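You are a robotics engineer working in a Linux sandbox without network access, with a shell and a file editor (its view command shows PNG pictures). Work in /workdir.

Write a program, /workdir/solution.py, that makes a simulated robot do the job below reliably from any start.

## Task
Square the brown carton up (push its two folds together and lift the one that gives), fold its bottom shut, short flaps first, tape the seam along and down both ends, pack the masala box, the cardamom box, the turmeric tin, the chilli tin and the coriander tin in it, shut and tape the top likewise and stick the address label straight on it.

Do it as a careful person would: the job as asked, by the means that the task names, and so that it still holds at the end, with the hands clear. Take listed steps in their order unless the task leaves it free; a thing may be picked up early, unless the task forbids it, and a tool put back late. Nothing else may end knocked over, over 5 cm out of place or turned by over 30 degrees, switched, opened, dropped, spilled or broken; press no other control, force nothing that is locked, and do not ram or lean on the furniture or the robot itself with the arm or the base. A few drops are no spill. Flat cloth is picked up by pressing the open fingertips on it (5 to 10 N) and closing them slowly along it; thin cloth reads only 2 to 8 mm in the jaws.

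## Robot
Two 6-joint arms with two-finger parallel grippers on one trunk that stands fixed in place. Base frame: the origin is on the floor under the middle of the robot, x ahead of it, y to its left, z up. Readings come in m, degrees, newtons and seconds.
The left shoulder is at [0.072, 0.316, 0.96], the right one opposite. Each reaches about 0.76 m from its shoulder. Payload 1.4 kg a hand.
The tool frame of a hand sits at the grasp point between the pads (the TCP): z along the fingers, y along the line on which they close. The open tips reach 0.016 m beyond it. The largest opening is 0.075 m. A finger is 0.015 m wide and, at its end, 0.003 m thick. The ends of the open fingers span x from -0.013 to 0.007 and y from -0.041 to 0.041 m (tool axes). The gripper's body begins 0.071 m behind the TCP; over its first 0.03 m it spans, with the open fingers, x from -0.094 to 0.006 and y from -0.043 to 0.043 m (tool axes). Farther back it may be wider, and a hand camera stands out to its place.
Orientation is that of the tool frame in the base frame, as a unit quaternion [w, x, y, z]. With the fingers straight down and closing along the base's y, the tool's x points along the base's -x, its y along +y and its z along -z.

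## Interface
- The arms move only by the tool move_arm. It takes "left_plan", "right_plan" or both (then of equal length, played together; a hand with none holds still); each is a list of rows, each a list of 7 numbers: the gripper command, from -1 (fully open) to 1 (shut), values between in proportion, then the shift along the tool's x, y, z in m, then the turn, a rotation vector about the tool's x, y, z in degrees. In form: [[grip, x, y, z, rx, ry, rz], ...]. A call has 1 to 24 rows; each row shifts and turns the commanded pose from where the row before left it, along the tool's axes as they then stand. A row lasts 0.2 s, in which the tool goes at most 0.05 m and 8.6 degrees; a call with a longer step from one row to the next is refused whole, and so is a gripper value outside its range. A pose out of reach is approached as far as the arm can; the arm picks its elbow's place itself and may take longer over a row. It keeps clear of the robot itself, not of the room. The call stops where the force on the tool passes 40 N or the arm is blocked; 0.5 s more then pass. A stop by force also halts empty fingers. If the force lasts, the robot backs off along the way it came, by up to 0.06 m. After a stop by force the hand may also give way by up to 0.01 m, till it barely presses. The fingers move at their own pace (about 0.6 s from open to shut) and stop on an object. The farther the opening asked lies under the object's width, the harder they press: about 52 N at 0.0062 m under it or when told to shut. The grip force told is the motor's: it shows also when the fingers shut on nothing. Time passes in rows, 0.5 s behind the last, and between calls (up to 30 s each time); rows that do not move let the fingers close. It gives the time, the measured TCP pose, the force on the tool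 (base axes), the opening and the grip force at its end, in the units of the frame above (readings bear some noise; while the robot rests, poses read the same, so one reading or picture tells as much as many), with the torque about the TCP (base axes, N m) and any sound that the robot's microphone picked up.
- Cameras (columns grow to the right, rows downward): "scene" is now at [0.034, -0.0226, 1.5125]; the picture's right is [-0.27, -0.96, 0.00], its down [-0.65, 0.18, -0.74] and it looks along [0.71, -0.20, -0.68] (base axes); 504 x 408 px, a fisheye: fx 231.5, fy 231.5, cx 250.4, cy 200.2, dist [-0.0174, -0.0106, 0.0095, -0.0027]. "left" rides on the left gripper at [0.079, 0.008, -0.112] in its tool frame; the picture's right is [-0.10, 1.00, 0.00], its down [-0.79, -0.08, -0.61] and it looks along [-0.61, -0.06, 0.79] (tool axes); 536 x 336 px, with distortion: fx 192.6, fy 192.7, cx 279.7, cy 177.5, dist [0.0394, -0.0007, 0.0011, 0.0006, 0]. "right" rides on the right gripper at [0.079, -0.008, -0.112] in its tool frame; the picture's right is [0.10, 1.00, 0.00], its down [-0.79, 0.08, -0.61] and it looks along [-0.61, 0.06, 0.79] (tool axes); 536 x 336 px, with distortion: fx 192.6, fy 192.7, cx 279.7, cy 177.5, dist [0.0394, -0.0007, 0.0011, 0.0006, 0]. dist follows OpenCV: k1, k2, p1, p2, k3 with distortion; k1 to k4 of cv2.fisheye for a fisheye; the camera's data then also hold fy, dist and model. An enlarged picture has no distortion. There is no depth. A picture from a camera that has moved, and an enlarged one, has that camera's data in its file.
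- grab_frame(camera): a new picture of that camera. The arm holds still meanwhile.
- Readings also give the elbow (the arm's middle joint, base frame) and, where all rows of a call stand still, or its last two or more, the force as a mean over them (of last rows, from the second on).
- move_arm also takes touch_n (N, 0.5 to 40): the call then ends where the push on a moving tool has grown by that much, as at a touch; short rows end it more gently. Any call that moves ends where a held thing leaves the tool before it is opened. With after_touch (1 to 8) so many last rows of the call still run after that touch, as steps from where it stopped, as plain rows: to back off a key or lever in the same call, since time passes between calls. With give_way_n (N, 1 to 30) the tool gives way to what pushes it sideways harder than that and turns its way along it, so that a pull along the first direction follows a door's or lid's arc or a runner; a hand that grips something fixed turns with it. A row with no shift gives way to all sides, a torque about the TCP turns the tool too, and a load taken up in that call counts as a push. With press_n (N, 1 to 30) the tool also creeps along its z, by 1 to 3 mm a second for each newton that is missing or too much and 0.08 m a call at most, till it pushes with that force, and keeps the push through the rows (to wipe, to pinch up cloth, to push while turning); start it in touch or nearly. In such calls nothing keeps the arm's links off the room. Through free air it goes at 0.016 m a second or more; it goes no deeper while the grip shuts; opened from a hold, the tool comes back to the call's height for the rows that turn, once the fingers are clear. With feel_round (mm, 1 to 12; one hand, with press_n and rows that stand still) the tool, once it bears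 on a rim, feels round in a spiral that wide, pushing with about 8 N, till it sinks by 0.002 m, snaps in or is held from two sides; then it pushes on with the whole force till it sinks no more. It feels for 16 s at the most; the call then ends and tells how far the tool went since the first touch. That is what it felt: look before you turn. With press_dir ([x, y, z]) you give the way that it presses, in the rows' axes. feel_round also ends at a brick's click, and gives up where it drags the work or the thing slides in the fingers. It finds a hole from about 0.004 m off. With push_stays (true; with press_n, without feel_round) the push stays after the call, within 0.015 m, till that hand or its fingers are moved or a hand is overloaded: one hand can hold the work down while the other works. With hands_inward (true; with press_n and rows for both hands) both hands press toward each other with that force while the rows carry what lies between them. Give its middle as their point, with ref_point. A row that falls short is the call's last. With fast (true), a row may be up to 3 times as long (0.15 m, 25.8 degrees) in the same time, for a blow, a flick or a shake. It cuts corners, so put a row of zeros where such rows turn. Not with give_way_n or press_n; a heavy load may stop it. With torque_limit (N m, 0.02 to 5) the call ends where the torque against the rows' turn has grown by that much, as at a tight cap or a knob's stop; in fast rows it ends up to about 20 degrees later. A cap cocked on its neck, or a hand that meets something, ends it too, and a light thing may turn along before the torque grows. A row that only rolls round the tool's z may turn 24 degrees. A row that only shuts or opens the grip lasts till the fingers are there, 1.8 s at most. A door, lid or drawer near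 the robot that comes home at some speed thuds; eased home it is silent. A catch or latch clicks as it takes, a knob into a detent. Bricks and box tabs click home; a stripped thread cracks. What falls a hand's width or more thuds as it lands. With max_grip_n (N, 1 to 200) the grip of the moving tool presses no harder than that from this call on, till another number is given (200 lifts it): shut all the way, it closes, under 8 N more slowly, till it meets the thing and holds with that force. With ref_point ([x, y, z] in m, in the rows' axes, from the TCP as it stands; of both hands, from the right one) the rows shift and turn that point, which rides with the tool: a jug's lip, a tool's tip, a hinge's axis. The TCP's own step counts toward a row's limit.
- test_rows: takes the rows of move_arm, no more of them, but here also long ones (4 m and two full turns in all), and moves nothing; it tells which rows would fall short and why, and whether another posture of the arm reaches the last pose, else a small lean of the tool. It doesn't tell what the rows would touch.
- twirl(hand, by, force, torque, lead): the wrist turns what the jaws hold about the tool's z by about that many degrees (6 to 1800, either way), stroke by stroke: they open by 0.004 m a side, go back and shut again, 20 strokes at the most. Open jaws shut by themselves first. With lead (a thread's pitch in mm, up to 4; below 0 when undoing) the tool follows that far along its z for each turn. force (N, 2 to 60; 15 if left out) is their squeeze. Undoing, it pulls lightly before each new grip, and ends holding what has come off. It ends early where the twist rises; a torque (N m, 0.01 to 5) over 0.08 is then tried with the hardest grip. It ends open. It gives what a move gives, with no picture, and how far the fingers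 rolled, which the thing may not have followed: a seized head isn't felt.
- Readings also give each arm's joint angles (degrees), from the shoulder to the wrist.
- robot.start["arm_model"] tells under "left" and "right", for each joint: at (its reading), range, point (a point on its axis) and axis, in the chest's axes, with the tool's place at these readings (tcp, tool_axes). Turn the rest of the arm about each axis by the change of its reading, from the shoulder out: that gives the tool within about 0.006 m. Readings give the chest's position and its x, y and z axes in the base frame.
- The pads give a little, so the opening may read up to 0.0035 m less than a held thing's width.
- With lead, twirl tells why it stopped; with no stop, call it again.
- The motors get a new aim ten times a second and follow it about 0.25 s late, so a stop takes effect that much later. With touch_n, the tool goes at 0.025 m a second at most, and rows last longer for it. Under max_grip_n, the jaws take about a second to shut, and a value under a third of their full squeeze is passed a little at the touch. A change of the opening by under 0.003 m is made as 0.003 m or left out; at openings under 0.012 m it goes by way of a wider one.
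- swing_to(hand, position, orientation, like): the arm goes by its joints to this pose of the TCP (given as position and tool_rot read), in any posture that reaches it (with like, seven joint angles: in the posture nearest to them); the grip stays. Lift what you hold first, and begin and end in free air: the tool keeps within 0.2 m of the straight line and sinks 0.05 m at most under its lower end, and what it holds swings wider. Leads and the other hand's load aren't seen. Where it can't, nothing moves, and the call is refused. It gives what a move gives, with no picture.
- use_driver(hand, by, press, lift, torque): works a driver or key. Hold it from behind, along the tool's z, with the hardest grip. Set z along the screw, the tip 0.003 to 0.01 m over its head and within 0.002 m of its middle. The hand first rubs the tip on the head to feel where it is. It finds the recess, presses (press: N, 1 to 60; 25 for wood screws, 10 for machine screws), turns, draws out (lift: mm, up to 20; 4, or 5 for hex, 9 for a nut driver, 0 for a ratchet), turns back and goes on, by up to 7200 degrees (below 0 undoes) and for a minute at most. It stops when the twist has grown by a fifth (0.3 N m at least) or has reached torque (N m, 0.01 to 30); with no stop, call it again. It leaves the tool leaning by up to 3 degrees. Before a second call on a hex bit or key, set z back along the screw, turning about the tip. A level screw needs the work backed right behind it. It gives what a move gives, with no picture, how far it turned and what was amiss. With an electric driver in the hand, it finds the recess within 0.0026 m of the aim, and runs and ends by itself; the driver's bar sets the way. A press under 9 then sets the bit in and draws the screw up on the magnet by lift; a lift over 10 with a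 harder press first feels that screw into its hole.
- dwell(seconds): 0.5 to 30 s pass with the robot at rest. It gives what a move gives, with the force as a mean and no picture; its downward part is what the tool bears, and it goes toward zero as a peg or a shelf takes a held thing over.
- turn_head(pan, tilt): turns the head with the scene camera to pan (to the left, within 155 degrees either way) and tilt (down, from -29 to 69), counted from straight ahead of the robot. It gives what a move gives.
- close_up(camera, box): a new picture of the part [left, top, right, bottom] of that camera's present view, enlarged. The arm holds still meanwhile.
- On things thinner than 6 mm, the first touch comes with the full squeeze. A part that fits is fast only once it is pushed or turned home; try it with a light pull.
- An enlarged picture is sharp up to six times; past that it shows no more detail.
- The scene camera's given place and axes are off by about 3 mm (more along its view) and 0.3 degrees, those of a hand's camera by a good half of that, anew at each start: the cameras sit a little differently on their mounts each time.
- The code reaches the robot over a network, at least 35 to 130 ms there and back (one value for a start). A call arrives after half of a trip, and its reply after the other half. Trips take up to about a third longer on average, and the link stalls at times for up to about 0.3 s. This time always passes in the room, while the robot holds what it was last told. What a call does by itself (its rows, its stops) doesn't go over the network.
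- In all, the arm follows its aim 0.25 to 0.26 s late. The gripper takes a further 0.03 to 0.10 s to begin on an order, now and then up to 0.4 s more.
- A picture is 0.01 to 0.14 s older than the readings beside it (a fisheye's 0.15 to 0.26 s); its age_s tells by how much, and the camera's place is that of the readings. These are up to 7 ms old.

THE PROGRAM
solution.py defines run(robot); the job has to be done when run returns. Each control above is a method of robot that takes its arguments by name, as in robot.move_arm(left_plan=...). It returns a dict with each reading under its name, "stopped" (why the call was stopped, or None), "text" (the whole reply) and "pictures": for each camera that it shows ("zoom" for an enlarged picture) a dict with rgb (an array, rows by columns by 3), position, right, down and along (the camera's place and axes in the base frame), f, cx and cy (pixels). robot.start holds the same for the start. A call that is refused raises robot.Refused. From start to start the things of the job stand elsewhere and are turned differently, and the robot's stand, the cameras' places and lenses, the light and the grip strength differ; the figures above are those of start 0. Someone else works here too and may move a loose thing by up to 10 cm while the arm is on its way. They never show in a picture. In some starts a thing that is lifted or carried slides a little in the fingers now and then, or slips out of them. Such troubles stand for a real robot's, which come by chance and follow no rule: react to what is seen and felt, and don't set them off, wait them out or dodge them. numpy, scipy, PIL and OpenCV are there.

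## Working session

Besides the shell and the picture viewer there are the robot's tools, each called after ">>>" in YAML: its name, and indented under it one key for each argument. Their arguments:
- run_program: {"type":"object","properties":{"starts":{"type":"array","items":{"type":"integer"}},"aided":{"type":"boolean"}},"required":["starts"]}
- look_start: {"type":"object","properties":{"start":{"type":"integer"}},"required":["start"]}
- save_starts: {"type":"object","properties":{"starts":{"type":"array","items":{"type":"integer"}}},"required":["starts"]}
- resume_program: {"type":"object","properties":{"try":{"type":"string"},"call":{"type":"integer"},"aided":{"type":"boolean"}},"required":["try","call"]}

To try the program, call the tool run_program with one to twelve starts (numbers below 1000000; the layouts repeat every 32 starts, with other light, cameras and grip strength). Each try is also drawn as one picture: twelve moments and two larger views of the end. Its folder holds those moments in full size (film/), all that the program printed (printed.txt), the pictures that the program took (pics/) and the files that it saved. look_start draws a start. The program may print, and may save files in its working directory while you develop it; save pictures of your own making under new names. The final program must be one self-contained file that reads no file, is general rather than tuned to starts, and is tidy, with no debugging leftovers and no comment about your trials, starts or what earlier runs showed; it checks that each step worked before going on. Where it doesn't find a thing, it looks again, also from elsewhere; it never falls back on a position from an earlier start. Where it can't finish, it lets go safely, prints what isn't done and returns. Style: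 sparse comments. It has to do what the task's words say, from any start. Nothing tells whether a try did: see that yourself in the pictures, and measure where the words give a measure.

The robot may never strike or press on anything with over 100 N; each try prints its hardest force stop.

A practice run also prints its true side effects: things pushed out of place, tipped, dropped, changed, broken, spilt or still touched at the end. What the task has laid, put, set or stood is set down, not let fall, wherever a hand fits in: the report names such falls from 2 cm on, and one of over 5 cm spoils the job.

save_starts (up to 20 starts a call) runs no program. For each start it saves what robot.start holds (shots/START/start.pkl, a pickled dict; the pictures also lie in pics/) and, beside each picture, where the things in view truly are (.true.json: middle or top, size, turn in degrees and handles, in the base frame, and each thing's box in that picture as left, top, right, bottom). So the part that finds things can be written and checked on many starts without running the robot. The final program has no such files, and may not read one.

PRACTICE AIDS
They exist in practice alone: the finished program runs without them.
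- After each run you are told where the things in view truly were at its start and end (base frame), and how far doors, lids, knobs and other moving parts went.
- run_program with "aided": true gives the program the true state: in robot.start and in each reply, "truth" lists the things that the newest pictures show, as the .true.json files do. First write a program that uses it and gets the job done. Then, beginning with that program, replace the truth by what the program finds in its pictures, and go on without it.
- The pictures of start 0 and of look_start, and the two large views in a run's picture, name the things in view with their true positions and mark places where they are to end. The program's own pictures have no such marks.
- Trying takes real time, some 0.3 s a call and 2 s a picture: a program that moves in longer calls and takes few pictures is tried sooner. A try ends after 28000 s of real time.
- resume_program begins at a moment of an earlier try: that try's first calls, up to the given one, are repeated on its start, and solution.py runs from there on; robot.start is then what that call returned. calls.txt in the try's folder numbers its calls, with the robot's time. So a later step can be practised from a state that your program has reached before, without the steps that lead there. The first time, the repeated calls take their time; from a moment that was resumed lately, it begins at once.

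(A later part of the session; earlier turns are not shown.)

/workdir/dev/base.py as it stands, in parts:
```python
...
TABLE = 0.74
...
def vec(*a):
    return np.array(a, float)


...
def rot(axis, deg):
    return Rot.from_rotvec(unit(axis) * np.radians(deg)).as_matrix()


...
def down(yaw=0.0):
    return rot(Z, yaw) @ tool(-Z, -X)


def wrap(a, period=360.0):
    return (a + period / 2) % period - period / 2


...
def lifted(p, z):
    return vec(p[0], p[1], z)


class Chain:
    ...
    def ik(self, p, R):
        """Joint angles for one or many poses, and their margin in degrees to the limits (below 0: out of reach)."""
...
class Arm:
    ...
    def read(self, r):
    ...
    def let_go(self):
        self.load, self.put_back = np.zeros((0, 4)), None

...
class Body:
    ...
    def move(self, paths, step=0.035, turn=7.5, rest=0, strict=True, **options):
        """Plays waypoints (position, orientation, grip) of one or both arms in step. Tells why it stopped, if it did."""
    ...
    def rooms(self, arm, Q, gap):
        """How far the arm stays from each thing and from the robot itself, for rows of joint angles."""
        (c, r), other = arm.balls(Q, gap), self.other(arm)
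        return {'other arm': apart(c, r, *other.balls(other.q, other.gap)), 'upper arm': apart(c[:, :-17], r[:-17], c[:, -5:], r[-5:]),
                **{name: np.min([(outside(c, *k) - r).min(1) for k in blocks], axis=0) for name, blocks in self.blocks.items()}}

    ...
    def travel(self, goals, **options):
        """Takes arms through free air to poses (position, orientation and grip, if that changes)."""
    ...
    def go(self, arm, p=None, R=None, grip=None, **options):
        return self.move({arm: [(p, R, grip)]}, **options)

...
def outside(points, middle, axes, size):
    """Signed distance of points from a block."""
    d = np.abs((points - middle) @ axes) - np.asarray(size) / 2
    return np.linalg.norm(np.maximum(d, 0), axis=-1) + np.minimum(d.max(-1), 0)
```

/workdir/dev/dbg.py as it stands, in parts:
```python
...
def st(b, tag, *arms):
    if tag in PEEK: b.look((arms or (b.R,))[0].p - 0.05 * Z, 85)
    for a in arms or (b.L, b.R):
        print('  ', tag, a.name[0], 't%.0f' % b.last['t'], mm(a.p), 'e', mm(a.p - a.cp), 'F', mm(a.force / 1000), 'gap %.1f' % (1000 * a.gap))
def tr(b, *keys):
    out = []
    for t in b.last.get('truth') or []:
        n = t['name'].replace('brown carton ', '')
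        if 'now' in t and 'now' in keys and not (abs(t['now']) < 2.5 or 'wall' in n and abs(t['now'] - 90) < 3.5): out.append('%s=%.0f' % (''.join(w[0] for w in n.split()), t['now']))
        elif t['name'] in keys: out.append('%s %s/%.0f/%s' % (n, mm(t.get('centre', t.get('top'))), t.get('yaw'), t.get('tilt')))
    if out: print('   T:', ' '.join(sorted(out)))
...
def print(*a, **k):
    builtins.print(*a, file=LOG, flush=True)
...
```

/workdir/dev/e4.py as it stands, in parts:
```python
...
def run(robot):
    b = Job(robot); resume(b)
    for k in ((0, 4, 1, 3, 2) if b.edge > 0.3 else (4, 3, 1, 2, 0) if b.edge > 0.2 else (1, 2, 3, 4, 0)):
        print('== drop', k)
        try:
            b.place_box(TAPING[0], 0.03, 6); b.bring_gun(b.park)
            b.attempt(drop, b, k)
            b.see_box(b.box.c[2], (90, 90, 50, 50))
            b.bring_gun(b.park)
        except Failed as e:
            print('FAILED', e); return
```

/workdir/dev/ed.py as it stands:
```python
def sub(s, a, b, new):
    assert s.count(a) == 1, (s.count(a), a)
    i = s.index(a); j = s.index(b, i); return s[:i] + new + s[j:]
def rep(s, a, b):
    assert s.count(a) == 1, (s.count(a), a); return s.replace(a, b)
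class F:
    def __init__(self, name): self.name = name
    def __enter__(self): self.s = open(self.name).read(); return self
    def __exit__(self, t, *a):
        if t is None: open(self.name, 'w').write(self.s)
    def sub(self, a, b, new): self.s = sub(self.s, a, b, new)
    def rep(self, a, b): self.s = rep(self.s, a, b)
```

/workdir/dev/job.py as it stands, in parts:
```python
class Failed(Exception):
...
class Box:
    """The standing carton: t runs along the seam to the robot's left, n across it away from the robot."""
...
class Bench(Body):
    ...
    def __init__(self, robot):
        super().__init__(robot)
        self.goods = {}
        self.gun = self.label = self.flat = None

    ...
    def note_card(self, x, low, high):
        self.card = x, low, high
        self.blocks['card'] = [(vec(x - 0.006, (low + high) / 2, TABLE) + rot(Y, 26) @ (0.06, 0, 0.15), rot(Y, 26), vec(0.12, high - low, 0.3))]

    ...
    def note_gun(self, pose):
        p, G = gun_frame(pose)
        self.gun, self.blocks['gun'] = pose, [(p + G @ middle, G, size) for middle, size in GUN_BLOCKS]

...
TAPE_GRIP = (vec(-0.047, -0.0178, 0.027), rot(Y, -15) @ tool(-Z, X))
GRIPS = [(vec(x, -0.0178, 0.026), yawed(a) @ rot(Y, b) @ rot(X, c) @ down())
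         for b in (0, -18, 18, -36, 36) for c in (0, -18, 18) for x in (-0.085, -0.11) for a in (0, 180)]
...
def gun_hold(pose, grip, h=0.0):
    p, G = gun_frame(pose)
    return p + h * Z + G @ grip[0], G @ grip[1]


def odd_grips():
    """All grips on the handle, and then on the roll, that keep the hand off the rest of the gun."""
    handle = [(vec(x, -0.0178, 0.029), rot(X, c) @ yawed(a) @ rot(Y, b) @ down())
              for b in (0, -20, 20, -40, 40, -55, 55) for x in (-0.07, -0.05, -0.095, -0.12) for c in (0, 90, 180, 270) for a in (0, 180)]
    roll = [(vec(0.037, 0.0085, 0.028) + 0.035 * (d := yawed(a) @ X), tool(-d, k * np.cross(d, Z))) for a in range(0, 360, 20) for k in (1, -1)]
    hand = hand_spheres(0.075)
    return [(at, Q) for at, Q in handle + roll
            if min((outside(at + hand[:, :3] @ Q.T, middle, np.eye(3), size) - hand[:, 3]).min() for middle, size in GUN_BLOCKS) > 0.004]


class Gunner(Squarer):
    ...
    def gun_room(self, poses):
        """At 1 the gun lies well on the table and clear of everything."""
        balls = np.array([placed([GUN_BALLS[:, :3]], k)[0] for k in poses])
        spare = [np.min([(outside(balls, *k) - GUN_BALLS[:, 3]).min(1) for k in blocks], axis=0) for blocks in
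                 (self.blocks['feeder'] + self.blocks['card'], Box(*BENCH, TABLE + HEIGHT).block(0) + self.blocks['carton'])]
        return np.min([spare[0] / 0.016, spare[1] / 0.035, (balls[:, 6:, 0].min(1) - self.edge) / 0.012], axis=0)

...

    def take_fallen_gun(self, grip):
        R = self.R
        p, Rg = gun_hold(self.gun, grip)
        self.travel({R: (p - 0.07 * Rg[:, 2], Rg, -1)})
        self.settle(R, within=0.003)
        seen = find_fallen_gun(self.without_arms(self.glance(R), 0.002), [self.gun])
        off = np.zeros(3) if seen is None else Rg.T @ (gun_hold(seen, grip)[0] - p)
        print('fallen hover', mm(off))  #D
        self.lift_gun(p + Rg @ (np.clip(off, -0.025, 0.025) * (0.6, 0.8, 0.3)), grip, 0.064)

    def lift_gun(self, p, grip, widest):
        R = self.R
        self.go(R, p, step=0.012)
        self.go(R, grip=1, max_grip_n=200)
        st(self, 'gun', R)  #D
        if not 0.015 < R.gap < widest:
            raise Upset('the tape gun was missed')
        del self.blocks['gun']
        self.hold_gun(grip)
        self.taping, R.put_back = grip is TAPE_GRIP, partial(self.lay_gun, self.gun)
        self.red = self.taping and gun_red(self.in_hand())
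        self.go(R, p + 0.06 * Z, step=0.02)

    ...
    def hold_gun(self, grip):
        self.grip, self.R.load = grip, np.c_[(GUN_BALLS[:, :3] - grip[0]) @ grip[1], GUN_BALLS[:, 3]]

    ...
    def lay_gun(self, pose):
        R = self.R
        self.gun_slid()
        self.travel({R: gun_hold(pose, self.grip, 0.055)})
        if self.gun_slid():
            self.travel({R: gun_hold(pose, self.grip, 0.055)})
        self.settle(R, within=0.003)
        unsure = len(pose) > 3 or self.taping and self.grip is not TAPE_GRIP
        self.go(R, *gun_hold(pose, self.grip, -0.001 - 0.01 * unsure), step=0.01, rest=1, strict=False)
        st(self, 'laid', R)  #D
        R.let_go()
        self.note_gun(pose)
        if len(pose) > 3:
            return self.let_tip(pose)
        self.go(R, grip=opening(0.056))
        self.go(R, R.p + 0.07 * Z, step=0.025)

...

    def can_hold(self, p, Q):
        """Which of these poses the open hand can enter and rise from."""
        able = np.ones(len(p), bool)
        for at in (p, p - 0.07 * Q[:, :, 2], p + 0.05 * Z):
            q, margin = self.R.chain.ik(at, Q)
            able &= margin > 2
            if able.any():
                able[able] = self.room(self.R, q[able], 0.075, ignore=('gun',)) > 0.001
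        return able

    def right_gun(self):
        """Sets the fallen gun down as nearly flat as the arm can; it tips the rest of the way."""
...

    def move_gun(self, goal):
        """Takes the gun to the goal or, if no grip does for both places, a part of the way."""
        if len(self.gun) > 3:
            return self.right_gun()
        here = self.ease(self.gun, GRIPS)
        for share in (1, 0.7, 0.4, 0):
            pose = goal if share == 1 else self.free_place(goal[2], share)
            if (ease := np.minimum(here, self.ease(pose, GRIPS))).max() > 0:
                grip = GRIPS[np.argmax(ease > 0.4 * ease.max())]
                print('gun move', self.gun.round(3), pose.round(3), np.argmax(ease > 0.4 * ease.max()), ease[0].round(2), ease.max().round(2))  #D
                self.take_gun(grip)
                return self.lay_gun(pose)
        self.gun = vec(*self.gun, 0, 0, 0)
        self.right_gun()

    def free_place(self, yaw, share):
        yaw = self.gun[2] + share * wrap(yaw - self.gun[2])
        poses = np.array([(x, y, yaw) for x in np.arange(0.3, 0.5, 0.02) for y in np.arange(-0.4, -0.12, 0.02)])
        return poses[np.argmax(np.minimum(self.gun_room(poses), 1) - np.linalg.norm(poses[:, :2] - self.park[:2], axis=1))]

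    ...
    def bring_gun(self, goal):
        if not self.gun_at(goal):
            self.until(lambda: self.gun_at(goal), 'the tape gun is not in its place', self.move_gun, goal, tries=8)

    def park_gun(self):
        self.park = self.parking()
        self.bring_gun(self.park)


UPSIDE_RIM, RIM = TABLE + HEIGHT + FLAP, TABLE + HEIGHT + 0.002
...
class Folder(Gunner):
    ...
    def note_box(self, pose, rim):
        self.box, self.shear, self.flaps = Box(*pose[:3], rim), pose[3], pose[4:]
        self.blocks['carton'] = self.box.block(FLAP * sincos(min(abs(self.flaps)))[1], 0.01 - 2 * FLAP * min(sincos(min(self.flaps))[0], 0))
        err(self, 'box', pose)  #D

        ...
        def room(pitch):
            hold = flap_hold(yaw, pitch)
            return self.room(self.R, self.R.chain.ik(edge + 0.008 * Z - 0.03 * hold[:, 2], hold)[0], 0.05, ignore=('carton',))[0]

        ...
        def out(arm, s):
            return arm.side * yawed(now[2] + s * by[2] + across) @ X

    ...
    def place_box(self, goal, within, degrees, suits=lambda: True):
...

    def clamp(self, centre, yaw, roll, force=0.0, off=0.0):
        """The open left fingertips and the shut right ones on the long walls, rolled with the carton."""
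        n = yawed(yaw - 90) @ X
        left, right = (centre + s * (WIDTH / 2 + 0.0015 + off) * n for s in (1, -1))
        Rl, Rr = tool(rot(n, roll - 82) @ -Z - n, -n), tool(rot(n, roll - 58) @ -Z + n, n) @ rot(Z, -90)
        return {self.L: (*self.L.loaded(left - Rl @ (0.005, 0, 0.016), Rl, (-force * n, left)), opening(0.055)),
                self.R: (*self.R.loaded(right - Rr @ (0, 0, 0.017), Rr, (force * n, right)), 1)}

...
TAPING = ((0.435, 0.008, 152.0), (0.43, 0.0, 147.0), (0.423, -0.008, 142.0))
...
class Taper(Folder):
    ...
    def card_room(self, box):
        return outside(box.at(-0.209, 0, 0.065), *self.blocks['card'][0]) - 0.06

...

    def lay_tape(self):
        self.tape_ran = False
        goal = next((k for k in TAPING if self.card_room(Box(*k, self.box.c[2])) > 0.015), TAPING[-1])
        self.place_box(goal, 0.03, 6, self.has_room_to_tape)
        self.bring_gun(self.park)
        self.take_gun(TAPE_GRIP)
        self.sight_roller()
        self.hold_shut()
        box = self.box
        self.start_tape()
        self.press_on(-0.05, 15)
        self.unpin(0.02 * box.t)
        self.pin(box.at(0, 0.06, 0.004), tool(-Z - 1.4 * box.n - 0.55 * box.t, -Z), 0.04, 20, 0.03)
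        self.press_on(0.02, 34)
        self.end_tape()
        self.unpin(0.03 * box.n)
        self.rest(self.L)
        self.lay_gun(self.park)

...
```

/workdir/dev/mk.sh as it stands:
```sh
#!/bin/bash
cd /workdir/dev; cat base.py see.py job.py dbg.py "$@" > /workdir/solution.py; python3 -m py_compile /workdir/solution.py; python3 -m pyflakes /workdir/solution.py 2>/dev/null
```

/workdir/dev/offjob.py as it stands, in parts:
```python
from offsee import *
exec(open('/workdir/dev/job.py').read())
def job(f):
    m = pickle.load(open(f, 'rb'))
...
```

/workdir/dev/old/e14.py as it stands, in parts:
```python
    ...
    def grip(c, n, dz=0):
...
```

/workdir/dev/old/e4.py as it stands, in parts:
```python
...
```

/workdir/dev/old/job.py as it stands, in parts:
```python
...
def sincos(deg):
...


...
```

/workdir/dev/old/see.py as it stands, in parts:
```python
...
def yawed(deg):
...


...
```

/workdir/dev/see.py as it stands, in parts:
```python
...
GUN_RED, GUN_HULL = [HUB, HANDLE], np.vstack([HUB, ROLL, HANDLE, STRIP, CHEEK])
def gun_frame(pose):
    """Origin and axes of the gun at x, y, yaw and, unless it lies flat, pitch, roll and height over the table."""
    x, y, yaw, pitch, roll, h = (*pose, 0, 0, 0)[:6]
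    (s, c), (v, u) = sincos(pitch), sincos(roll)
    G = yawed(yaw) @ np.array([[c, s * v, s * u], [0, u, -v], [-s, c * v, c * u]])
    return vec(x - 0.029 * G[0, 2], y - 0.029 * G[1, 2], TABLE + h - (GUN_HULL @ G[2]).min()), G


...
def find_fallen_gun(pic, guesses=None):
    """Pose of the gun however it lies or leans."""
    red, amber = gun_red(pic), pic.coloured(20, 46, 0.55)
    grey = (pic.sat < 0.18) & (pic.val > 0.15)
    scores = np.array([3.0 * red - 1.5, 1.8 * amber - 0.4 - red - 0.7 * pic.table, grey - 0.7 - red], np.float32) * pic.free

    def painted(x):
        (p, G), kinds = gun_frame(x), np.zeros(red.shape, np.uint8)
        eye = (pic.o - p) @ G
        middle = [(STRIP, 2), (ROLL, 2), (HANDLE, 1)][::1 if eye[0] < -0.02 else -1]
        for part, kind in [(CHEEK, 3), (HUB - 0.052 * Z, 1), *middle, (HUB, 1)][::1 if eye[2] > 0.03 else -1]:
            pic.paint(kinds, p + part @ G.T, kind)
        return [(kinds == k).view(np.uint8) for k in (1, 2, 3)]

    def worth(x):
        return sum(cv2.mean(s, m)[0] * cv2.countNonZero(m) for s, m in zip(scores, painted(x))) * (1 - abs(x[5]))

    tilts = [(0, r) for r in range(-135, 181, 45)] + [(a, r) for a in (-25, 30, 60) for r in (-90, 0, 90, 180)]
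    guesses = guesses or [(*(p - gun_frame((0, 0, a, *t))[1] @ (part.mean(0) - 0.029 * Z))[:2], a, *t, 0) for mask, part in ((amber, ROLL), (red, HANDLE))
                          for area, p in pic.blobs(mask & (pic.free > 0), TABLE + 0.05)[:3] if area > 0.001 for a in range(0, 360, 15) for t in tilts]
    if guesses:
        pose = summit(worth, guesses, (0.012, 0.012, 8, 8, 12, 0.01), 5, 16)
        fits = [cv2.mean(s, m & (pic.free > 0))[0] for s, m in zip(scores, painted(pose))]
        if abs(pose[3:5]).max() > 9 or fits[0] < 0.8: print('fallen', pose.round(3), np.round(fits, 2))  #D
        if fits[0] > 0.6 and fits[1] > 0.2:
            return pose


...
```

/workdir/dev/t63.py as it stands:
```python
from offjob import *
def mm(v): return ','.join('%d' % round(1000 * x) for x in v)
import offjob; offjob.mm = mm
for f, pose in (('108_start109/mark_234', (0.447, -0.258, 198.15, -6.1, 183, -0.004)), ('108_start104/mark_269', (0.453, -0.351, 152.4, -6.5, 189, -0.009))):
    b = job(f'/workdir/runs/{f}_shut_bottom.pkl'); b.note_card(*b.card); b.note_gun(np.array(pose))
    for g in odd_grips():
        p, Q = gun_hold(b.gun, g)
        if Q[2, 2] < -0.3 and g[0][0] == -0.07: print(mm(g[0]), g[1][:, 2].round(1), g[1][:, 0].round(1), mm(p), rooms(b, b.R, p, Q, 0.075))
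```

```bash
cd /workdir/dev; python3 - <<'EOF'
from ed import *
with F('see.py') as f:
    f.rep("TABLE + h - (GUN_HULL @ G[2]).min())", "TABLE + max(h, 0) - (GUN_HULL @ G[2]).min())")
EOF
cat > t64.py <<'EOF'
from offjob import *
import time
def mm(v): return ','.join('%d' % round(1000 * x) for x in v)
import offjob; offjob.mm = mm
def chain(b, pose):
    b.note_gun(np.array(pose)); out = []
    b.take_fallen_gun = lambda g: None
    def lay(p):
        p = p.copy(); out.append(p.round(2))
        if abs(p[4]) < 70: b.note_gun(p[:3])
        else: p[3] = {90: 0, -90: 18, 180: -6}[int(p[4])]; b.note_gun(p)
    b.lay_gun = lay
    try:
        for k in range(3):
            b.right_gun()
            if len(b.gun) == 3: return 'ok'
        return 'loop'
    except Failed: return 'fail%d' % k
if __name__ == '__main__':
  for f, pose in (('108_start109/mark_234', (0.447, -0.258, 198.15, -6.1, 183, -0.004)), ('108_start104/mark_269', (0.453, -0.351, 152.4, -6.5, 189, -0.009))):
    b = job(f'/workdir/runs/{f}_shut_bottom.pkl'); b.note_card(*b.card); t = time.time()
    print(chain(b, pose), time.time() - t)
EOF
python3 t64.py; ls /workdir/runs/111_start109/*.png /workdir/runs/112_start104/*.png | tail -20
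```

```text
fail0 0.2582733631134033
fail0 0.23962903022766113
/workdir/runs/111_start109/film.png
/workdir/runs/111_start109/p001_see_box.png
/workdir/runs/111_start109/p002_see_gun.png
/workdir/runs/111_start109/p003_take_gun.png
/workdir/runs/111_start109/p004_in_hand.png
/workdir/runs/111_start109/p005_see_box.png
/workdir/runs/111_start109/p006_see_gun.png
/workdir/runs/112_start104/film.png
/workdir/runs/112_start104/p001_see_gun.png
/workdir/runs/112_start104/p002_take_gun.png
/workdir/runs/112_start104/p003_in_hand.png
/workdir/runs/112_start104/p004_see_box.png
/workdir/runs/112_start104/p005_see_gun.png
```

```bash
cd /workdir/dev; python3 t63.py; cat t62.py; python3 t62.py /workdir/runs/111_start109/p006_see_gun.png /workdir/runs/112_start104/p005_see_gun.png
```

```text
-70,-18,29 [0. 0. 1.] [ 1.  0. -0.] 519,-253,762 (3, {'table': (0.005, -108), 'feeder': (0.015, -71), 'gun': (0.024, -110)})
-70,-18,29 [0.3 0.  0.9] [-0.9  0.   0.3] 519,-253,762 (-54, {'table': (0.005, -111), 'feeder': (0.009, -72), 'gun': (0.011, -85)})
-70,-18,29 [-0.3  0.   0.9] [0.9 0.  0.3] 519,-253,762 (27, {'table': (0.005, -110), 'feeder': (0.009, -71), 'gun': (0.024, -108)})
-70,-18,29 [0.3 0.  0.9] [ 0.9  0.  -0.3] 519,-253,762 (-14, {'table': (0.004, -108), 'feeder': (0.009, -71), 'gun': (-0.021, -106)})
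-70,-18,29 [0.6 0.  0.8] [-0.8  0.   0.6] 519,-253,762 (-57, {'table': (0.006, -111), 'feeder': (0.008, -76), 'gun': (-0.029, -103)})
-70,-18,29 [0.6 0.  0.8] [ 0.8  0.  -0.6] 519,-253,762 (-28, {'table': (-0.001, -56), 'trunk': (0.019, -3), 'feeder': (0.008, -67), 'gun': (-0.025, -106)})
-70,-18,29 [0.8 0.  0.6] [-0.6  0.   0.8] 519,-253,762 (-60, {'table': (0.001, -22), 'trunk': (0.021, -3), 'feeder': (0.007, -70), 'gun': (-0.027, -105)})
-70,-18,29 [0. 0. 1.] [ 1.  0. -0.] 507,-399,766 (-7, {'table': (0.005, -108), 'gun': (0.024, -106)})
-70,-18,29 [0.3 0.  0.9] [-0.9  0.   0.3] 507,-399,766 (-44, {'table': (0.005, -111), 'feeder': (0.017, -84), 'gun': (0.011, -85)})
-70,-18,29 [-0.3  0.   0.9] [0.9 0.  0.3] 507,-399,766 (25, {'table': (0.005, -110), 'feeder': (0.022, -71), 'gun': (0.024, -103)})
-70,-18,29 [0.3 0.  0.9] [ 0.9  0.  -0.3] 507,-399,766 (-16, {'table': (0.005, -108), 'feeder': (-0.01, -69), 'gun': (-0.021, -100)})
-70,-18,29 [0.6 0.  0.8] [-0.8  0.   0.6] 507,-399,766 (-46, {'table': (0.006, -111), 'feeder': (-0.012, -70), 'gun': (-0.029, -103)})
-70,-18,29 [0.6 0.  0.8] [ 0.8  0.  -0.6] 507,-399,766 (-30, {'table': (-0.002, -56), 'trunk': (0.019, -3), 'feeder': (-0.025, -61), 'gun': (-0.033, -78)})
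-70,-18,29 [0.8 0.  0.6] [-0.6  0.   0.8] 507,-399,766 (-48, {'table': (0.004, -22), 'trunk': (0.021, -3), 'feeder': (-0.011, -70), 'gun': (-0.032, -93)})
from t28 import *
import sys
ims = []
for f in sys.argv[1:]:
    pic = load(f.replace('.png', '')); t0 = time.time()
    print('flat', find_gun(pic, lambda p: True))
    pose = find_fallen_gun(pic); im = pic.rgb.copy(); print(round(time.time() - t0, 1), 's')
    if pose is not None:
        p, G = gun_frame(pose)
        for part in (HANDLE, ROLL, STRIP, CHEEK): draw(im, pic, [p + part @ G.T])
        for t in pic.truth or []:
            if t['name'] == 'red tape gun': print('err', (1000 * (p + G @ (0, 0, 0.029) - t['centre'])).round(), (1000 * (p + G @ (-0.0927, -0.0178, 0.029) - t['handles'][0])).round(), t['tilt'], np.degrees(np.arccos(G[2, 2])).round())
    ims.append(cv2.resize(im, (400 * im.shape[1] // im.shape[0], 400)))
ims += [0 * ims[0]] * (-len(ims) % 4 if len(ims) > 4 else 0)
Image.fromarray(np.vstack([np.hstack(ims[i:i + 4]) for i in range(0, len(ims), 4)])).save('/tmp/a.png')
flat None
fallen [  0.446  -0.257 197.95   -5.25  180.      0.   ] [0.79 0.8  0.2 ]
3.0 s
flat None
fallen [   0.446   -0.345  152.4     -6.8   -174.       0.005] [0.6  0.77 0.22]
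3.5 s
```

View /tmp/a.png

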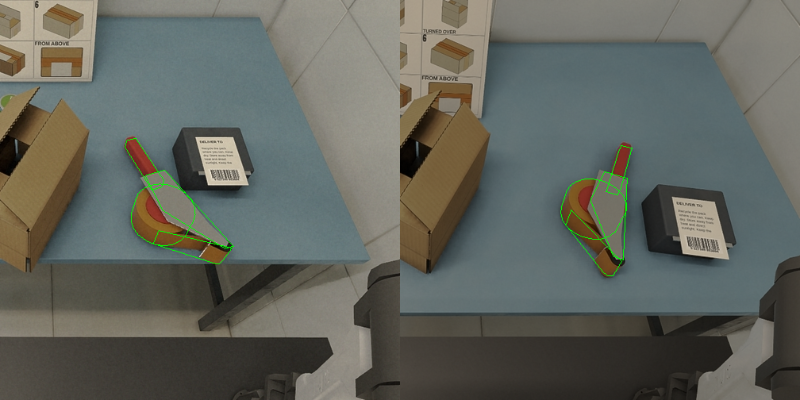

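```bash
cd /workdir/dev; cp job.py old/job_c14a.py; python3 - <<'EOF'
from ed import *
with F('see.py') as f:
    f.rep("if fits[0] > 0.6 and fits[1] > 0.2:", "if fits[0] > 0.35 and fits[1] > 0.2:")
with F('job.py') as f:
    f.rep('''def odd_grips():''', '''def end_grip(turn, swing):
    return vec(-0.128, -0.0178, 0.029), rot(Y, swing) @ yawed(turn) @ down()


def reared(pose, pitch, roll=0.0):
    """The gun with its handle raised and its nose where it was."""
    return vec(*(pose[:2] + 0.15 * (1 - sincos(pitch)[1]) * yawed(pose[2])[:2, 0]), pose[2], pitch, roll, 0)


def odd_grips():''')
    f.rep('''    def take_fallen_gun(self, grip):''', '''    def take_fallen_gun(self, grip, force=200):''')
    f.rep('''* (0.6, 0.8, 0.3)), grip, 0.064)''', '''* (0.6, 0.8, 0.3)), grip, 0.064, force)''')
    f.rep('''    def lift_gun(self, p, grip, widest):
        R = self.R
        self.go(R, p, step=0.012)
        self.go(R, grip=1, max_grip_n=200)''', '''    def lift_gun(self, p, grip, widest, force=200):
        R = self.R
        self.go(R, p, step=0.012)
        self.go(R, grip=1, max_grip_n=force)''')
    f.sub('''    def can_hold(self, p, Q):''', '''    def move_gun(self, goal):''', '''    def can_hold(self, holds):
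        """Which of these poses the open hand can enter and rise from."""
        p, Q = map(np.array, zip(*holds))
        able = np.ones(len(p), bool)
        for at in (p, p - 0.07 * Q[:, :, 2], p + 0.05 * Z):
            q, margin = self.R.chain.ik(at, Q)
            able &= margin > 2
            if able.any():
                able[able] = self.room(self.R, q[able], 0.075, ignore=('gun',)) > 0.001
        return able

    def right_gun(self):
        """Sets the fallen gun down as nearly flat as the arm can, so that it tips the rest of the way, or else flips it."""
        grips = odd_grips()
        grips = [grips[k] for k in np.flatnonzero(self.can_hold(gun_hold(self.gun, g) for g in grips))]
        places = np.array([self.free_place(self.park[2] + a, 1) for a in sorted(range(-180, 180, 20), key=abs)])
        places = places[np.argsort(-np.minimum(self.gun_room(places), 0.8), kind='stable')]
        tilts = sorted(((pitch, roll) for pitch in (0, 12, 25) for roll in range(-60, 61, 15)), key=lambda t: 1.5 * t[0] + abs(t[1]))
        for pose in (vec(*place, *tilt, 0) for tilt in tilts for place in places if grips):
            if (able := self.can_hold(gun_hold(pose, g) for g in grips)).any():
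                print('right gun', len(grips), np.round(pose, 3), mm(grips[able.argmax()][0]), grips[able.argmax()][1][:, 2].round(2))  #D
                self.take_fallen_gun(grips[able.argmax()])
                return self.lay_gun(pose)
        for swing, turn, place in ((b, a, k) for b in (-180, -200, -160, -220, -140, -120) for a in (0, 180) for k in places):
            way_down = [gun_hold(reared(place, pitch), end_grip(turn, -15 - 1.35 * pitch)) for pitch in (55, 38, 20, 0)]
            if self.can_hold([gun_hold(self.gun, end_grip(turn, swing)), *way_down]).all():
                print('flip gun', swing, turn, place.round(3))  #D
                return self.flip_gun(turn, swing, way_down, place)
        raise Failed('the tape gun has fallen out of reach')

    def flip_gun(self, turn, swing, way_down, place):
        """The handle's end turns in a light grip till the gun hangs, and on as its nose is set down the other way."""
        R, pose = self.R, self.gun

        def lay():
            self.travel({R: (way_down[0][0] + 0.02 * Z, way_down[0][1])}, step=0.025, turn=6)
            st(self, 'swung', R), tr(self, 'red tape gun')  #D
            self.move({R: way_down}, step=0.012, max_grip_n=PIVOT_GRIP, rest=2, strict=False)
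            st(self, 'flipped', R), tr(self, 'red tape gun')  #D
            self.leave_gun(place)

        self.take_fallen_gun(end_grip(turn, swing), PIVOT_GRIP)
        R.put_back = lay
        self.move({R: [gun_hold(reared(pose, pose[3] + (90 - pose[3]) * s, 180 + wrap(pose[4] - 180) * (1 - s)), end_grip(turn, swing - (90 + swing) * s), 0.02 * s)
                       for s in (0.25, 0.5, 0.75, 1)]}, step=0.015, rest=4)
        st(self, 'hanging', R), tr(self, 'red tape gun')  #D
        self.go(R, max_grip_n=200, rest=2)
        self.hold_gun(min((end_grip(turn, b) for b in range(-150, -29, 5)), key=lambda grip: R.R[2] @ grip[1][0]))
        lay()

''')
    f.rep('''        st(self, 'laid', R)  #D
        R.let_go()''', '''        st(self, 'laid', R)  #D
        self.leave_gun(pose)

    def leave_gun(self, pose):
        R = self.R
        R.let_go()''')
    f.rep('''GRIPS = [(vec(x''', '''PIVOT_GRIP = 10
GRIPS = [(vec(x''')
EOF
sed -i 's/PIVOT_GRIP/LIGHT_SQUEEZE/g' job.py; grep -n "def move_gun" -B3 job.py | head; 
python3 - <<'EOF'
s=open('/workdir/dev/t64.py').read()
s=s.replace("    b.lay_gun = lay\n","    b.lay_gun = lay; b.flip_gun = lambda t, s, w, place: b.note_gun(place)\n")
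open('/workdir/dev/t64.py','w').write(s)
EOF
python3 t64.py; echo "PEEK='hanging swung flipped'.split()" > /tmp/pk.py; ./mk.sh e4.py /tmp/pk.py
```

```text
665-        self.hold_gun(min((end_grip(turn, b) for b in range(-150, -29, 5)), key=lambda grip: R.R[2] @ grip[1][0]))
666-        lay()
667-
668:    def move_gun(self, goal):
fail0 0.7507750988006592
fail0 0.7815301418304443
```

```bash
cd /workdir/dev; cat > t65.py <<'EOF'
from t64 import *
for f, pose in (('108_start109/mark_234', (0.447, -0.258, 198.15, -6.1, 183, -0.004)), ('108_start104/mark_269', (0.453, -0.351, 152.4, -6.5, 189, -0.009))):
    b = job(f'/workdir/runs/{f}_shut_bottom.pkl'); b.note_card(*b.card); b.note_gun(np.array(pose))
    for sw in (-180, -200, -220):
        for a in (0, 180):
            p, Q = gun_hold(b.gun, end_grip(a, sw)); print(sw, a, mm(p), rooms(b, b.R, p, Q, 0.075))
    place = b.free_place(b.park[2], 1)
    for a in (0, 180):
        for pitch in (55, 38, 20, 0):
            p, Q = gun_hold(reared(place, pitch), end_grip(a, -15 - 1.35 * pitch)); print(a, pitch, mm(p), rooms(b, b.R, p, Q, 0.075))
EOF
python3 t65.py
```

```text
-180 0 574,-235,756 (-7, {'table': (-0.004, -108), 'gun': (0.017, -95)})
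-180 180 574,-235,756 (-51, {'table': (-0.001, -111), 'feeder': (0.007, -56), 'gun': (0.024, -100)})
-200 0 574,-235,756 (14, {'table': (-0.001, -110), 'gun': (0.024, -108)})
-200 180 574,-235,756 (-49, {'table': (-0.002, -109), 'feeder': (-0.001, -56), 'gun': (0.002, -57)})
-220 0 574,-235,756 (32, {'table': (-0.001, -110), 'feeder': (0.02, -71), 'gun': (-0.004, -22)})
-220 180 574,-235,756 (-49, {'table': (-0.002, -109), 'feeder': (-0.005, -56), 'gun': (-0.021, -55)})
0 55 340,-257,985 (12, {})
0 38 320,-201,934 (18, {})
0 20 305,-162,862 (13, {'carton': (0.012, -21)})
0 0 299,-146,769 (15, {'table': (0.014, -111), 'carton': (-0.016, -18)})
180 55 340,-257,985 (14, {})
180 38 320,-201,934 (19, {'carton': (-0.0, -55)})
180 20 305,-162,862 (33, {'carton': (-0.028, -57)})
180 0 299,-146,769 (47, {'table': (0.013, -108), 'carton': (-0.034, -18)})
-180 0 558,-426,760 (-7, {'table': (-0.004, -108), 'gun': (0.012, -100)})
-180 180 558,-426,760 (-45, {'table': (-0.001, -111), 'feeder': (0.017, -56), 'gun': (0.024, -110)})
-200 0 558,-426,760 (11, {'table': (-0.001, -110), 'gun': (0.024, -99)})
-200 180 558,-426,760 (-47, {'table': (-0.002, -109), 'feeder': (0.002, -56), 'gun': (0.002, -57)})
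-220 0 558,-426,760 (31, {'table': (-0.001, -110), 'gun': (-0.004, -22)})
-220 180 558,-426,760 (-51, {'table': (-0.002, -109), 'feeder': (-0.002, -58), 'gun': (-0.021, -55)})
0 55 360,-242,985 (22, {})
0 38 326,-194,934 (26, {})
0 20 302,-159,862 (28, {})
0 0 292,-145,769 (29, {'table': (0.014, -111), 'carton': (0.021, -18)})
180 55 360,-242,985 (23, {})
180 38 326,-194,934 (27, {})
180 20 302,-159,862 (40, {'carton': (0.007, -18)})
180 0 292,-145,769 (44, {'table': (0.013, -108), 'carton': (-0.022, -18)})
```

```bash
cd /workdir/dev; python3 - <<'EOF'
from ed import *
with F('job.py') as f:
    f.rep("    return p + h * Z + G @ grip[0], G @ grip[1]", "    p = p + G @ grip[0]\n    return lifted(p, max(p[2], TABLE + 0.024) + h), G @ grip[1]")
    f.rep("-15 - 1.35 * pitch", "-1.63 * pitch")
EOF
cat > t66.py <<'EOF'
from t64 import *
import builtins, io, contextlib
rng = np.random.default_rng(1)
for f in ('108_start109/mark_234', '108_start104/mark_269'):
    b = job(f'/workdir/runs/{f}_shut_bottom.pkl'); b.note_card(*b.card)
    for tilt in ((-6, 180), (0, 90), (-18, -90)):
        n = 0; bad = []
        while n < 25:
            pose = vec(rng.uniform(0.35, 0.6), rng.uniform(-0.4, -0.1), rng.uniform(-180, 180), *tilt, 0); p, G = gun_frame(pose); P = p + GUN_HULL @ G.T
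            if min(outside(P, *k).min() for nm in ('carton', 'card', 'feeder') for k in b.blocks[nm]) < 0 or p[0] < b.edge + 0.03: continue
            n += 1
            with contextlib.redirect_stdout(io.StringIO()): r = chain(b, pose)
            if r != 'ok': bad.append(mm(pose[:3] * (1, 1, 0.001)))
        print(f, tilt, len(bad), bad)
EOF
python3 t64.py; python3 t66.py; ./mk.sh e4.py /tmp/pk.py
```

```text
flip gun -200 0 [  0.36  -0.24 310.  ]
ok 0.3466835021972656
flip gun -200 0 [  0.38  -0.24 305.  ]
ok 0.3338303565979004
108_start109/mark_234 (-6, 180) 10 ['420,-254,173', '590,-183,15', '574,-273,32', '376,-210,-43', '531,-204,-25', '455,-201,-16', '440,-208,-43', '543,-241,40', '484,-265,165', '457,-194,-124']
108_start109/mark_234 (0, 90) 2 ['592,-263,121', '548,-197,-28']
108_start109/mark_234 (-18, -90) 2 ['562,-186,-108', '429,-184,-167']
108_start104/mark_269 (-6, 180) 11 ['377,-179,-57', '360,-368,7', '521,-336,34', '566,-278,-127', '596,-244,152', '466,-256,-63', '556,-215,4', '442,-361,-16', '598,-134,180', '588,-200,-70', '410,-208,10']
108_start104/mark_269 (0, 90) 0 []
108_start104/mark_269 (-18, -90) 1 ['595,-309,-85']
```

```bash
cd /workdir/dev; cat > t65.py <<'EOF'
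from t64 import *
for f, poses in (('108_start109/mark_234', ['420,-254,173', '590,-183,15', '574,-273,32', '376,-210,-43', '455,-201,-16', '484,-265,165', '457,-194,-124']), ('108_start104/mark_269', ['360,-368,7', '521,-336,34', '566,-278,-127', '596,-244,152', '466,-256,-63', '556,-215,4', '442,-361,-16', '410,-208,10'])):
    b = job(f'/workdir/runs/{f}_shut_bottom.pkl'); b.note_card(*b.card)
    places = np.array([b.free_place(b.park[2] + a, 1) for a in sorted(range(-180, 180, 20), key=abs)])
    for a in (0, 180):
      for last in (0, 18, 36, -18):
        print('lay', a, last, [int(wrap(k[2])) for k in places if b.can_hold([gun_hold(reared(k, pitch), end_grip(a, last - (90 + last) * pitch / 55)) for pitch in (55, 38, 20, 0)]).all()])
    for s in poses:
        b.note_gun(vec(*np.array(eval(s)) * (0.001, 0.001, 1), -6, 180, 0))
        ok = [(sw, a) for sw in (-180, -200, -160, -220, -140, -120) for a in (0, 180) if b.can_hold([gun_hold(b.gun, end_grip(a, sw))])[0]]
        print(s, ok or [rooms(b, b.R, *gun_hold(b.gun, end_grip(a, sw)), 0.075) for a, sw in ((0, -200), (180, -170))])
EOF
python3 t65.py
```

```text
lay 0 0 [-50, 30, 50]
lay 0 18 [-50, -30, -10, 10, 30, 50]
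lay 0 36 [-50, -30, -10, 10, 30, 50]
lay 0 -18 [50]
lay 180 0 [50]
lay 180 18 [-50]
lay 180 36 []
lay 180 -18 [50]
420,-254,173 [(22, {'table': (0.009, -110), 'feeder': (-0.021, -83), 'gun': (0.024, -103)}), (-54, {'table': (0.009, -111), 'feeder': (-0.022, -82), 'gun': (0.024, -106)})]
590,-183,15 [(-140, 180)]
574,-273,32 [(-27, {'table': (0.009, -111), 'feeder': (-0.029, -90), 'gun': (0.024, -109)}), (39, {'table': (0.009, -110), 'feeder': (-0.03, -95), 'gun': (0.024, -110)})]
376,-210,-43 [(20, {'table': (0.009, -110), 'carton': (-0.047, -18), 'gun': (0.024, -110)}), (36, {'table': (0.009, -111), 'carton': (-0.051, -18), 'gun': (0.024, -109)})]
455,-201,-16 [(-18, {'table': (0.009, -110), 'carton': (-0.021, -18), 'gun': (0.024, -110)}), (48, {'table': (0.009, -111), 'carton': (-0.019, -18), 'gun': (0.024, -109)})]
484,-265,165 [(2, {'table': (0.009, -110), 'feeder': (-0.016, -83), 'gun': (0.024, -103)}), (-49, {'table': (0.006, -110), 'feeder': (-0.036, -90), 'gun': (0.017, -103)})]
457,-194,-124 [(10, {'table': (0.009, -110), 'carton': (-0.05, -70), 'gun': (0.024, -110)}), (-30, {'table': (0.008, -111), 'carton': (-0.058, -67), 'gun': (0.019, -106)})]
lay 0 0 [-55, -35, 25, 45, 65]
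lay 0 18 [-55, -35, -15, 5, 25, 45, 65]
lay 0 36 [-55, -35, -15, 5, 25, 45, 65]
lay 0 -18 [-55, 45]
lay 180 0 []
lay 180 18 [-55]
lay 180 36 [-55]
lay 180 -18 []
360,-368,7 [(-200, 180), (-220, 180)]
521,-336,34 [(-200, 180)]
566,-278,-127 [(-7, {'table': (0.004, -110), 'gun': (-0.015, -103)}), (-21, {'table': (0.001, -111), 'gun': (-0.005, -84)})]
596,-244,152 [(-7, {'table': (0.001, -110), 'gun': (-0.016, -100)}), (-37, {'table': (-0.001, -110), 'gun': (-0.022, -89)})]
466,-256,-63 [(-220, 180)]
556,-215,4 [(-180, 180), (-200, 180), (-160, 180), (-140, 180)]
442,-361,-16 [(-180, 180), (-200, 180), (-220, 180)]
410,-208,10 [(-180, 180), (-200, 180), (-220, 180)]
```

```bash
cd /workdir/dev; python3 - <<'EOF'
from ed import *
with F('job.py') as f:
    f.sub('def end_grip(turn, swing):', 'def reared(', '''def end_grip(turn, swing, skew=0):
    return vec(-0.128, -0.0178, 0.029), rot(Y, swing) @ rot(X, skew) @ yawed(turn) @ down()


''')
    f.sub('''    def right_gun(self):''', '''        def lay():''', '''    def set_gun_tilted(self, tilts):
        """Sets the fallen gun down with the first pitch and roll that the arm can give it."""
        grips = odd_grips()
        grips = [grips[k] for k in np.flatnonzero(self.can_hold(gun_hold(self.gun, g) for g in grips))]
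        places = np.array([self.free_place(self.park[2] + a, 1) for a in sorted(range(-180, 180, 20), key=abs)])
        places = places[np.argsort(-np.minimum(self.gun_room(places), 0.8), kind='stable')]
        for pose in (vec(*place, *tilt, 0) for tilt in tilts for place in places if grips):
            if (able := self.can_hold(gun_hold(pose, g) for g in grips)).any():
                print('tilt gun', len(grips), np.round(pose, 3), mm(grips[able.argmax()][0]), grips[able.argmax()][1][:, 2].round(2))  #D
                self.take_fallen_gun(grips[able.argmax()])
                self.lay_gun(pose)
                return True

    def overturn_gun(self):
        places = np.array([(x, y, a) for x in np.arange(0.32, 0.56, 0.04) for y in np.arange(-0.48, -0.14, 0.04) for a in range(-80, 81, 20)])
        places = sorted(places[self.gun_room(places) > 1], key=lambda k: np.linalg.norm((k - self.park) * (1, 1, 0.002)))
        for way in ((a, b, c) for c in (0, -20, 20) for b in (-180, -200, -160, -220, -140, -120) for a in (0, 180)):
            for place in places if self.can_hold([gun_hold(self.gun, end_grip(*way))])[0] else ():
                way_down = [gun_hold(reared(place, pitch), end_grip(way[0], 10 - 1.8 * pitch)) for pitch in (55, 38, 20, 0)]
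                if self.can_hold(way_down).all():
                    print('flip gun', way, place.round(3))  #D
                    self.flip_gun(*way, way_down, place)
                    return True

    def right_gun(self):
        """A gun on its edge tips the last of the way by itself. Failing all else, it is only brought nearer."""
        tilts = sorted(((pitch, roll) for pitch in (0, 12, 25) for roll in range(-60, 61, 15)), key=lambda t: 1.5 * t[0] + abs(t[1]))
        if not (self.set_gun_tilted(tilts) or self.overturn_gun() or self.set_gun_tilted([(0, 180), (0, 90), (-18, -90)])):
            self.make_room()

    def flip_gun(self, turn, swing, skew, way_down, place):
        """The handle's end turns in a light grip till the gun hangs, and on as its nose is set down the other way."""
        R, pose = self.R, self.gun

''')
    f.rep("self.take_fallen_gun(end_grip(turn, swing), LIGHT_SQUEEZE)", "self.take_fallen_gun(end_grip(turn, swing, skew), LIGHT_SQUEEZE)")
    f.rep('''    def clamp(self, centre''', '''    def make_room(self):
        """Slides the carton away from the fallen gun."""
        if self.box is None or self.box.c[1] > 0.08:
            raise Failed('the tape gun has fallen out of reach')
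        self.place_box((0.41, 0.125, self.box.yaw), 0.03, 20)

    def clamp(self, centre''')
    f.rep("self.gun = self.label = self.flat = None", "self.gun = self.label = self.flat = self.box = None")
    f.rep('''        self.place_box(goal, 0.03, 6, self.has_room_to_tape)
        self.bring_gun(self.park)
''', '''        self.bring_gun(self.park)
        self.place_box(goal, 0.03, 6, self.has_room_to_tape)
''')
s=open('t64.py').read().replace("    b.lay_gun = lay;", "    b0 = b.box; b.place_box = lambda g, *a: b.note_box(vec(*g, 0, *b.flaps), b.box.c[2])\n    b.lay_gun = lay;").replace("    except Failed: return 'fail%d' % k", "    except Failed: return 'fail%d' % k\n    finally: b.place_box((*b0.c[:2], b0.yaw))").replace("offjob.mm = mm", "offjob.mm = mm; offjob.err = lambda *a: 0")
open('t64.py','w').write(s)
s=open('e4.py').read().replace("b.place_box(TAPING[0], 0.03, 6); b.bring_gun(b.park)", "b.bring_gun(b.park); b.place_box(TAPING[0], 0.03, 6)")
open('e4.py','w').write(s)
EOF
time python3 t66.py;  ./mk.sh e4.py /tmp/pk.py
```

```text
Traceback (most recent call last):
  File "/workdir/dev/t66.py", line 12, in <module>
    with contextlib.redirect_stdout(io.StringIO()): r = chain(b, pose)
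                                                        ~~~~~^^^^^^^^^
  File "/workdir/dev/t64.py", line 16, in chain
    b.right_gun()
    ~~~~~~~~~~~^^
  File "<string>", line 657, in right_gun
  File "<string>", line 651, in overturn_gun
TypeError: chain.<locals>.<lambda>() takes 4 positional arguments but 5 were given

real	0m0.711s
user	0m0.861s
sys	0m0.044s
```

```bash
cd /workdir/dev; python3 - <<'EOF'
from ed import *
with F('job.py') as f:
    f.rep('''        goal = next((k for k in TAPING if self.card_room(Box(*k, self.box.c[2])) > 0.015), TAPING[-1])
        self.bring_gun(self.park)
        self.place_box(goal, 0.03, 6, self.has_room_to_tape)
''', '''        self.place_to_tape()
        self.bring_gun(self.park)
        self.place_to_tape()
''')
    f.rep('''    def lay_tape(self):''', '''    def place_to_tape(self):
        goal = next((k for k in TAPING if self.card_room(Box(*k, self.box.c[2])) > 0.015), TAPING[-1])
        self.place_box(goal, 0.03, 6, self.has_room_to_tape)

    def lay_tape(self):''')
EOF
sed -i 's/lambda t, s, w, place/lambda t, s, k, w, place/' t64.py; time python3 t66.py;  ./mk.sh e4.py /tmp/pk.py
```

```text
108_start109/mark_234 (-6, 180) 4 ['420,-254,173', '574,-273,32', '543,-241,40', '484,-265,165']
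108_start109/mark_234 (0, 90) 0 []
108_start109/mark_234 (-18, -90) 0 []
108_start104/mark_269 (-6, 180) 4 ['566,-278,-127', '596,-244,152', '598,-134,180', '588,-200,-70']
108_start104/mark_269 (0, 90) 0 []
108_start104/mark_269 (-18, -90) 1 ['595,-309,-85']
real	0m34.876s
user	0m34.877s
sys	0m0.156s
```

>>> resume_program:
  try: "108_start104"
  call: 269
  aided: true

```text
start 104: the program ran to its end; ended at 750 s after 56 calls; force stops 0; side effects: tape gun on the floor; picture: runs/113_start104/film.png
truly, at the start (base frame, m): brown carton middle [0.387, 0.043, 0.742], turned -80.0 degrees; masala box middle [0.401, 0.398, 0.758], turned -156.0 degrees; brown carton inside top [0.343, 0.035, 0.818], turned -80.0 degrees; cardamom box middle [0.584, 0.302, 0.758], turned 114.0 degrees; turmeric tin middle [0.489, 0.234, 0.76], turned -144.0 degrees; chilli tin middle [0.385, 0.303, 0.76], turned -52.0 degrees; coriander tin middle [0.598, 0.011, 0.76], turned -5.0 degrees; address label middle [0.361, -0.486, 0.815], turned -98.0 degrees; brown carton back bottom flap middle [0.325, -0.12, 0.751], turned to 0.0 degrees (shut 90.0, open 0.0); brown carton back wall middle [0.413, -0.105, 0.751], turned to 178.0 degrees (shut 90.0, open 0.0); brown carton front bottom flap middle [0.299, 0.027, 0.742], turned to 0.0 degrees (shut 90.0, open 0.0); brown carton left bottom flap middle [0.297, 0.063, 0.748], turned to 0.0 degrees (shut 90.0, open 0.0); brown carton left wall middle [0.381, 0.077, 0.748], turned to 2.0 degrees (shut 90.0, open 0.0); brown carton back top flap middle [0.5, -0.089, 0.751], turned to 0.0 degrees (shut 90.0, open 0.0); brown carton front top flap middle [0.474, 0.058, 0.742], turned to 0.0 degrees (shut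 90.0, open 0.0); brown carton left top flap middle [0.464, 0.092, 0.748], turned to 0.0 degrees (shut 90.0, open 0.0)
truly, at the end (base frame, m): brown carton middle [0.582, 0.016, 0.866], turned 162.0 degrees; masala box middle [0.401, 0.398, 0.758], turned -156.0 degrees; brown carton inside top [0.558, -0.057, 0.911], turned 162.0 degrees; cardamom box middle [0.471, 0.529, 0.758], turned 32.0 degrees; turmeric tin middle [0.353, 0.544, 0.76], turned -96.0 degrees; chilli tin middle [0.293, 0.451, 0.76], turned -19.0 degrees; coriander tin middle [0.527, 0.379, 0.76], turned 33.0 degrees; address label middle [0.361, -0.486, 0.815], turned -98.0 degrees; label feeder middle [0.386, -0.49, 0.777], turned -98.0 degrees
truly, parts that move: brown carton back bottom flap turns from 90 (shut) to 0 (open) degrees: 0 at the start, 0 to 45.3 on the way, 44.9 at the end; brown carton back wall turns from 90 (shut) to 0 (open) degrees: 178 at the start, 92.5 to 178 on the way, 92.5 at the end; brown carton front bottom flap turns from 90 (shut) to 0 (open) degrees: 0 at the start, 0 to 46 on the way, 45.9 at the end; brown carton left bottom flap turns from 90 (shut) to 0 (open) degrees: 0 at the start, 0 to 95.1 on the way, 95.1 at the end; brown carton left wall turns from 90 (shut) to 0 (open) degrees: 2 at the start, 2 to 2 on the way, 2 at the end; brown carton back top flap turns from 90 (shut) to 0 (open) degrees: 0 at the start, 0 to 0.8 on the way, 0.7 at the end; brown carton front top flap turns from 90 (shut) to 0 (open) degrees: 0 at the start, 0 to 0.5 on the way, 0.5 at the end; brown carton left top flap turns from 90 (shut) to 0 (open) degrees: 0 at the start, -0.3 to 0 on the way, -0.3 at the end
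```

```bash
cd /workdir; ./lg1 113 104 . 90 | grep -v "pinch\|steered"
```

```text
resumed after shut_bottom 0.0008
== drop 4
gun hover (([8., 4., 2.]), (-0.8))
 gun r t641 332,-223,768 e -2,1,1 F -2,1,3 gap 22.0
UPSET drop dropped
 [t=656.8] heard: thud
seen box 450,32 154,0,90,90,48,55 err -2,0 0.9 90
gun move [ 0.516 -0.17 155.6 ] [ 0.375 -0.24 -55. ] 21 -7.71 1.0
gun hover (([ 3., 3., -0.]), (-2.7))
 gun r t683 606,-187,774 e 6,-1,8 F -4,-1,3 gap 21.7
 laid r t697 305,-184,777 e -7,-4,12 F 1,2,27 gap 21.7
fallen [ 0.347 -0.226 311.7 10. 5.25 0.005] [ 1.13 0.66 -0.49]
== drop 3
gun hover (([8., 4., 2.]), (-0.3))
 gun r t728 325,-225,766 e 3,-2,-1 F 0,1,3 gap 21.7
 [t=738.5] heard: thud, thud, thud
UPSET drop dropped
seen box 554,-57 163,0,90,90,58,48 err -4,0 0.7 90
fallen [ 0.377 0.46 227.4 82.4 90. -0.01 ] [0. 0. 0.]
FAILED the tape gun is not to be seen
```

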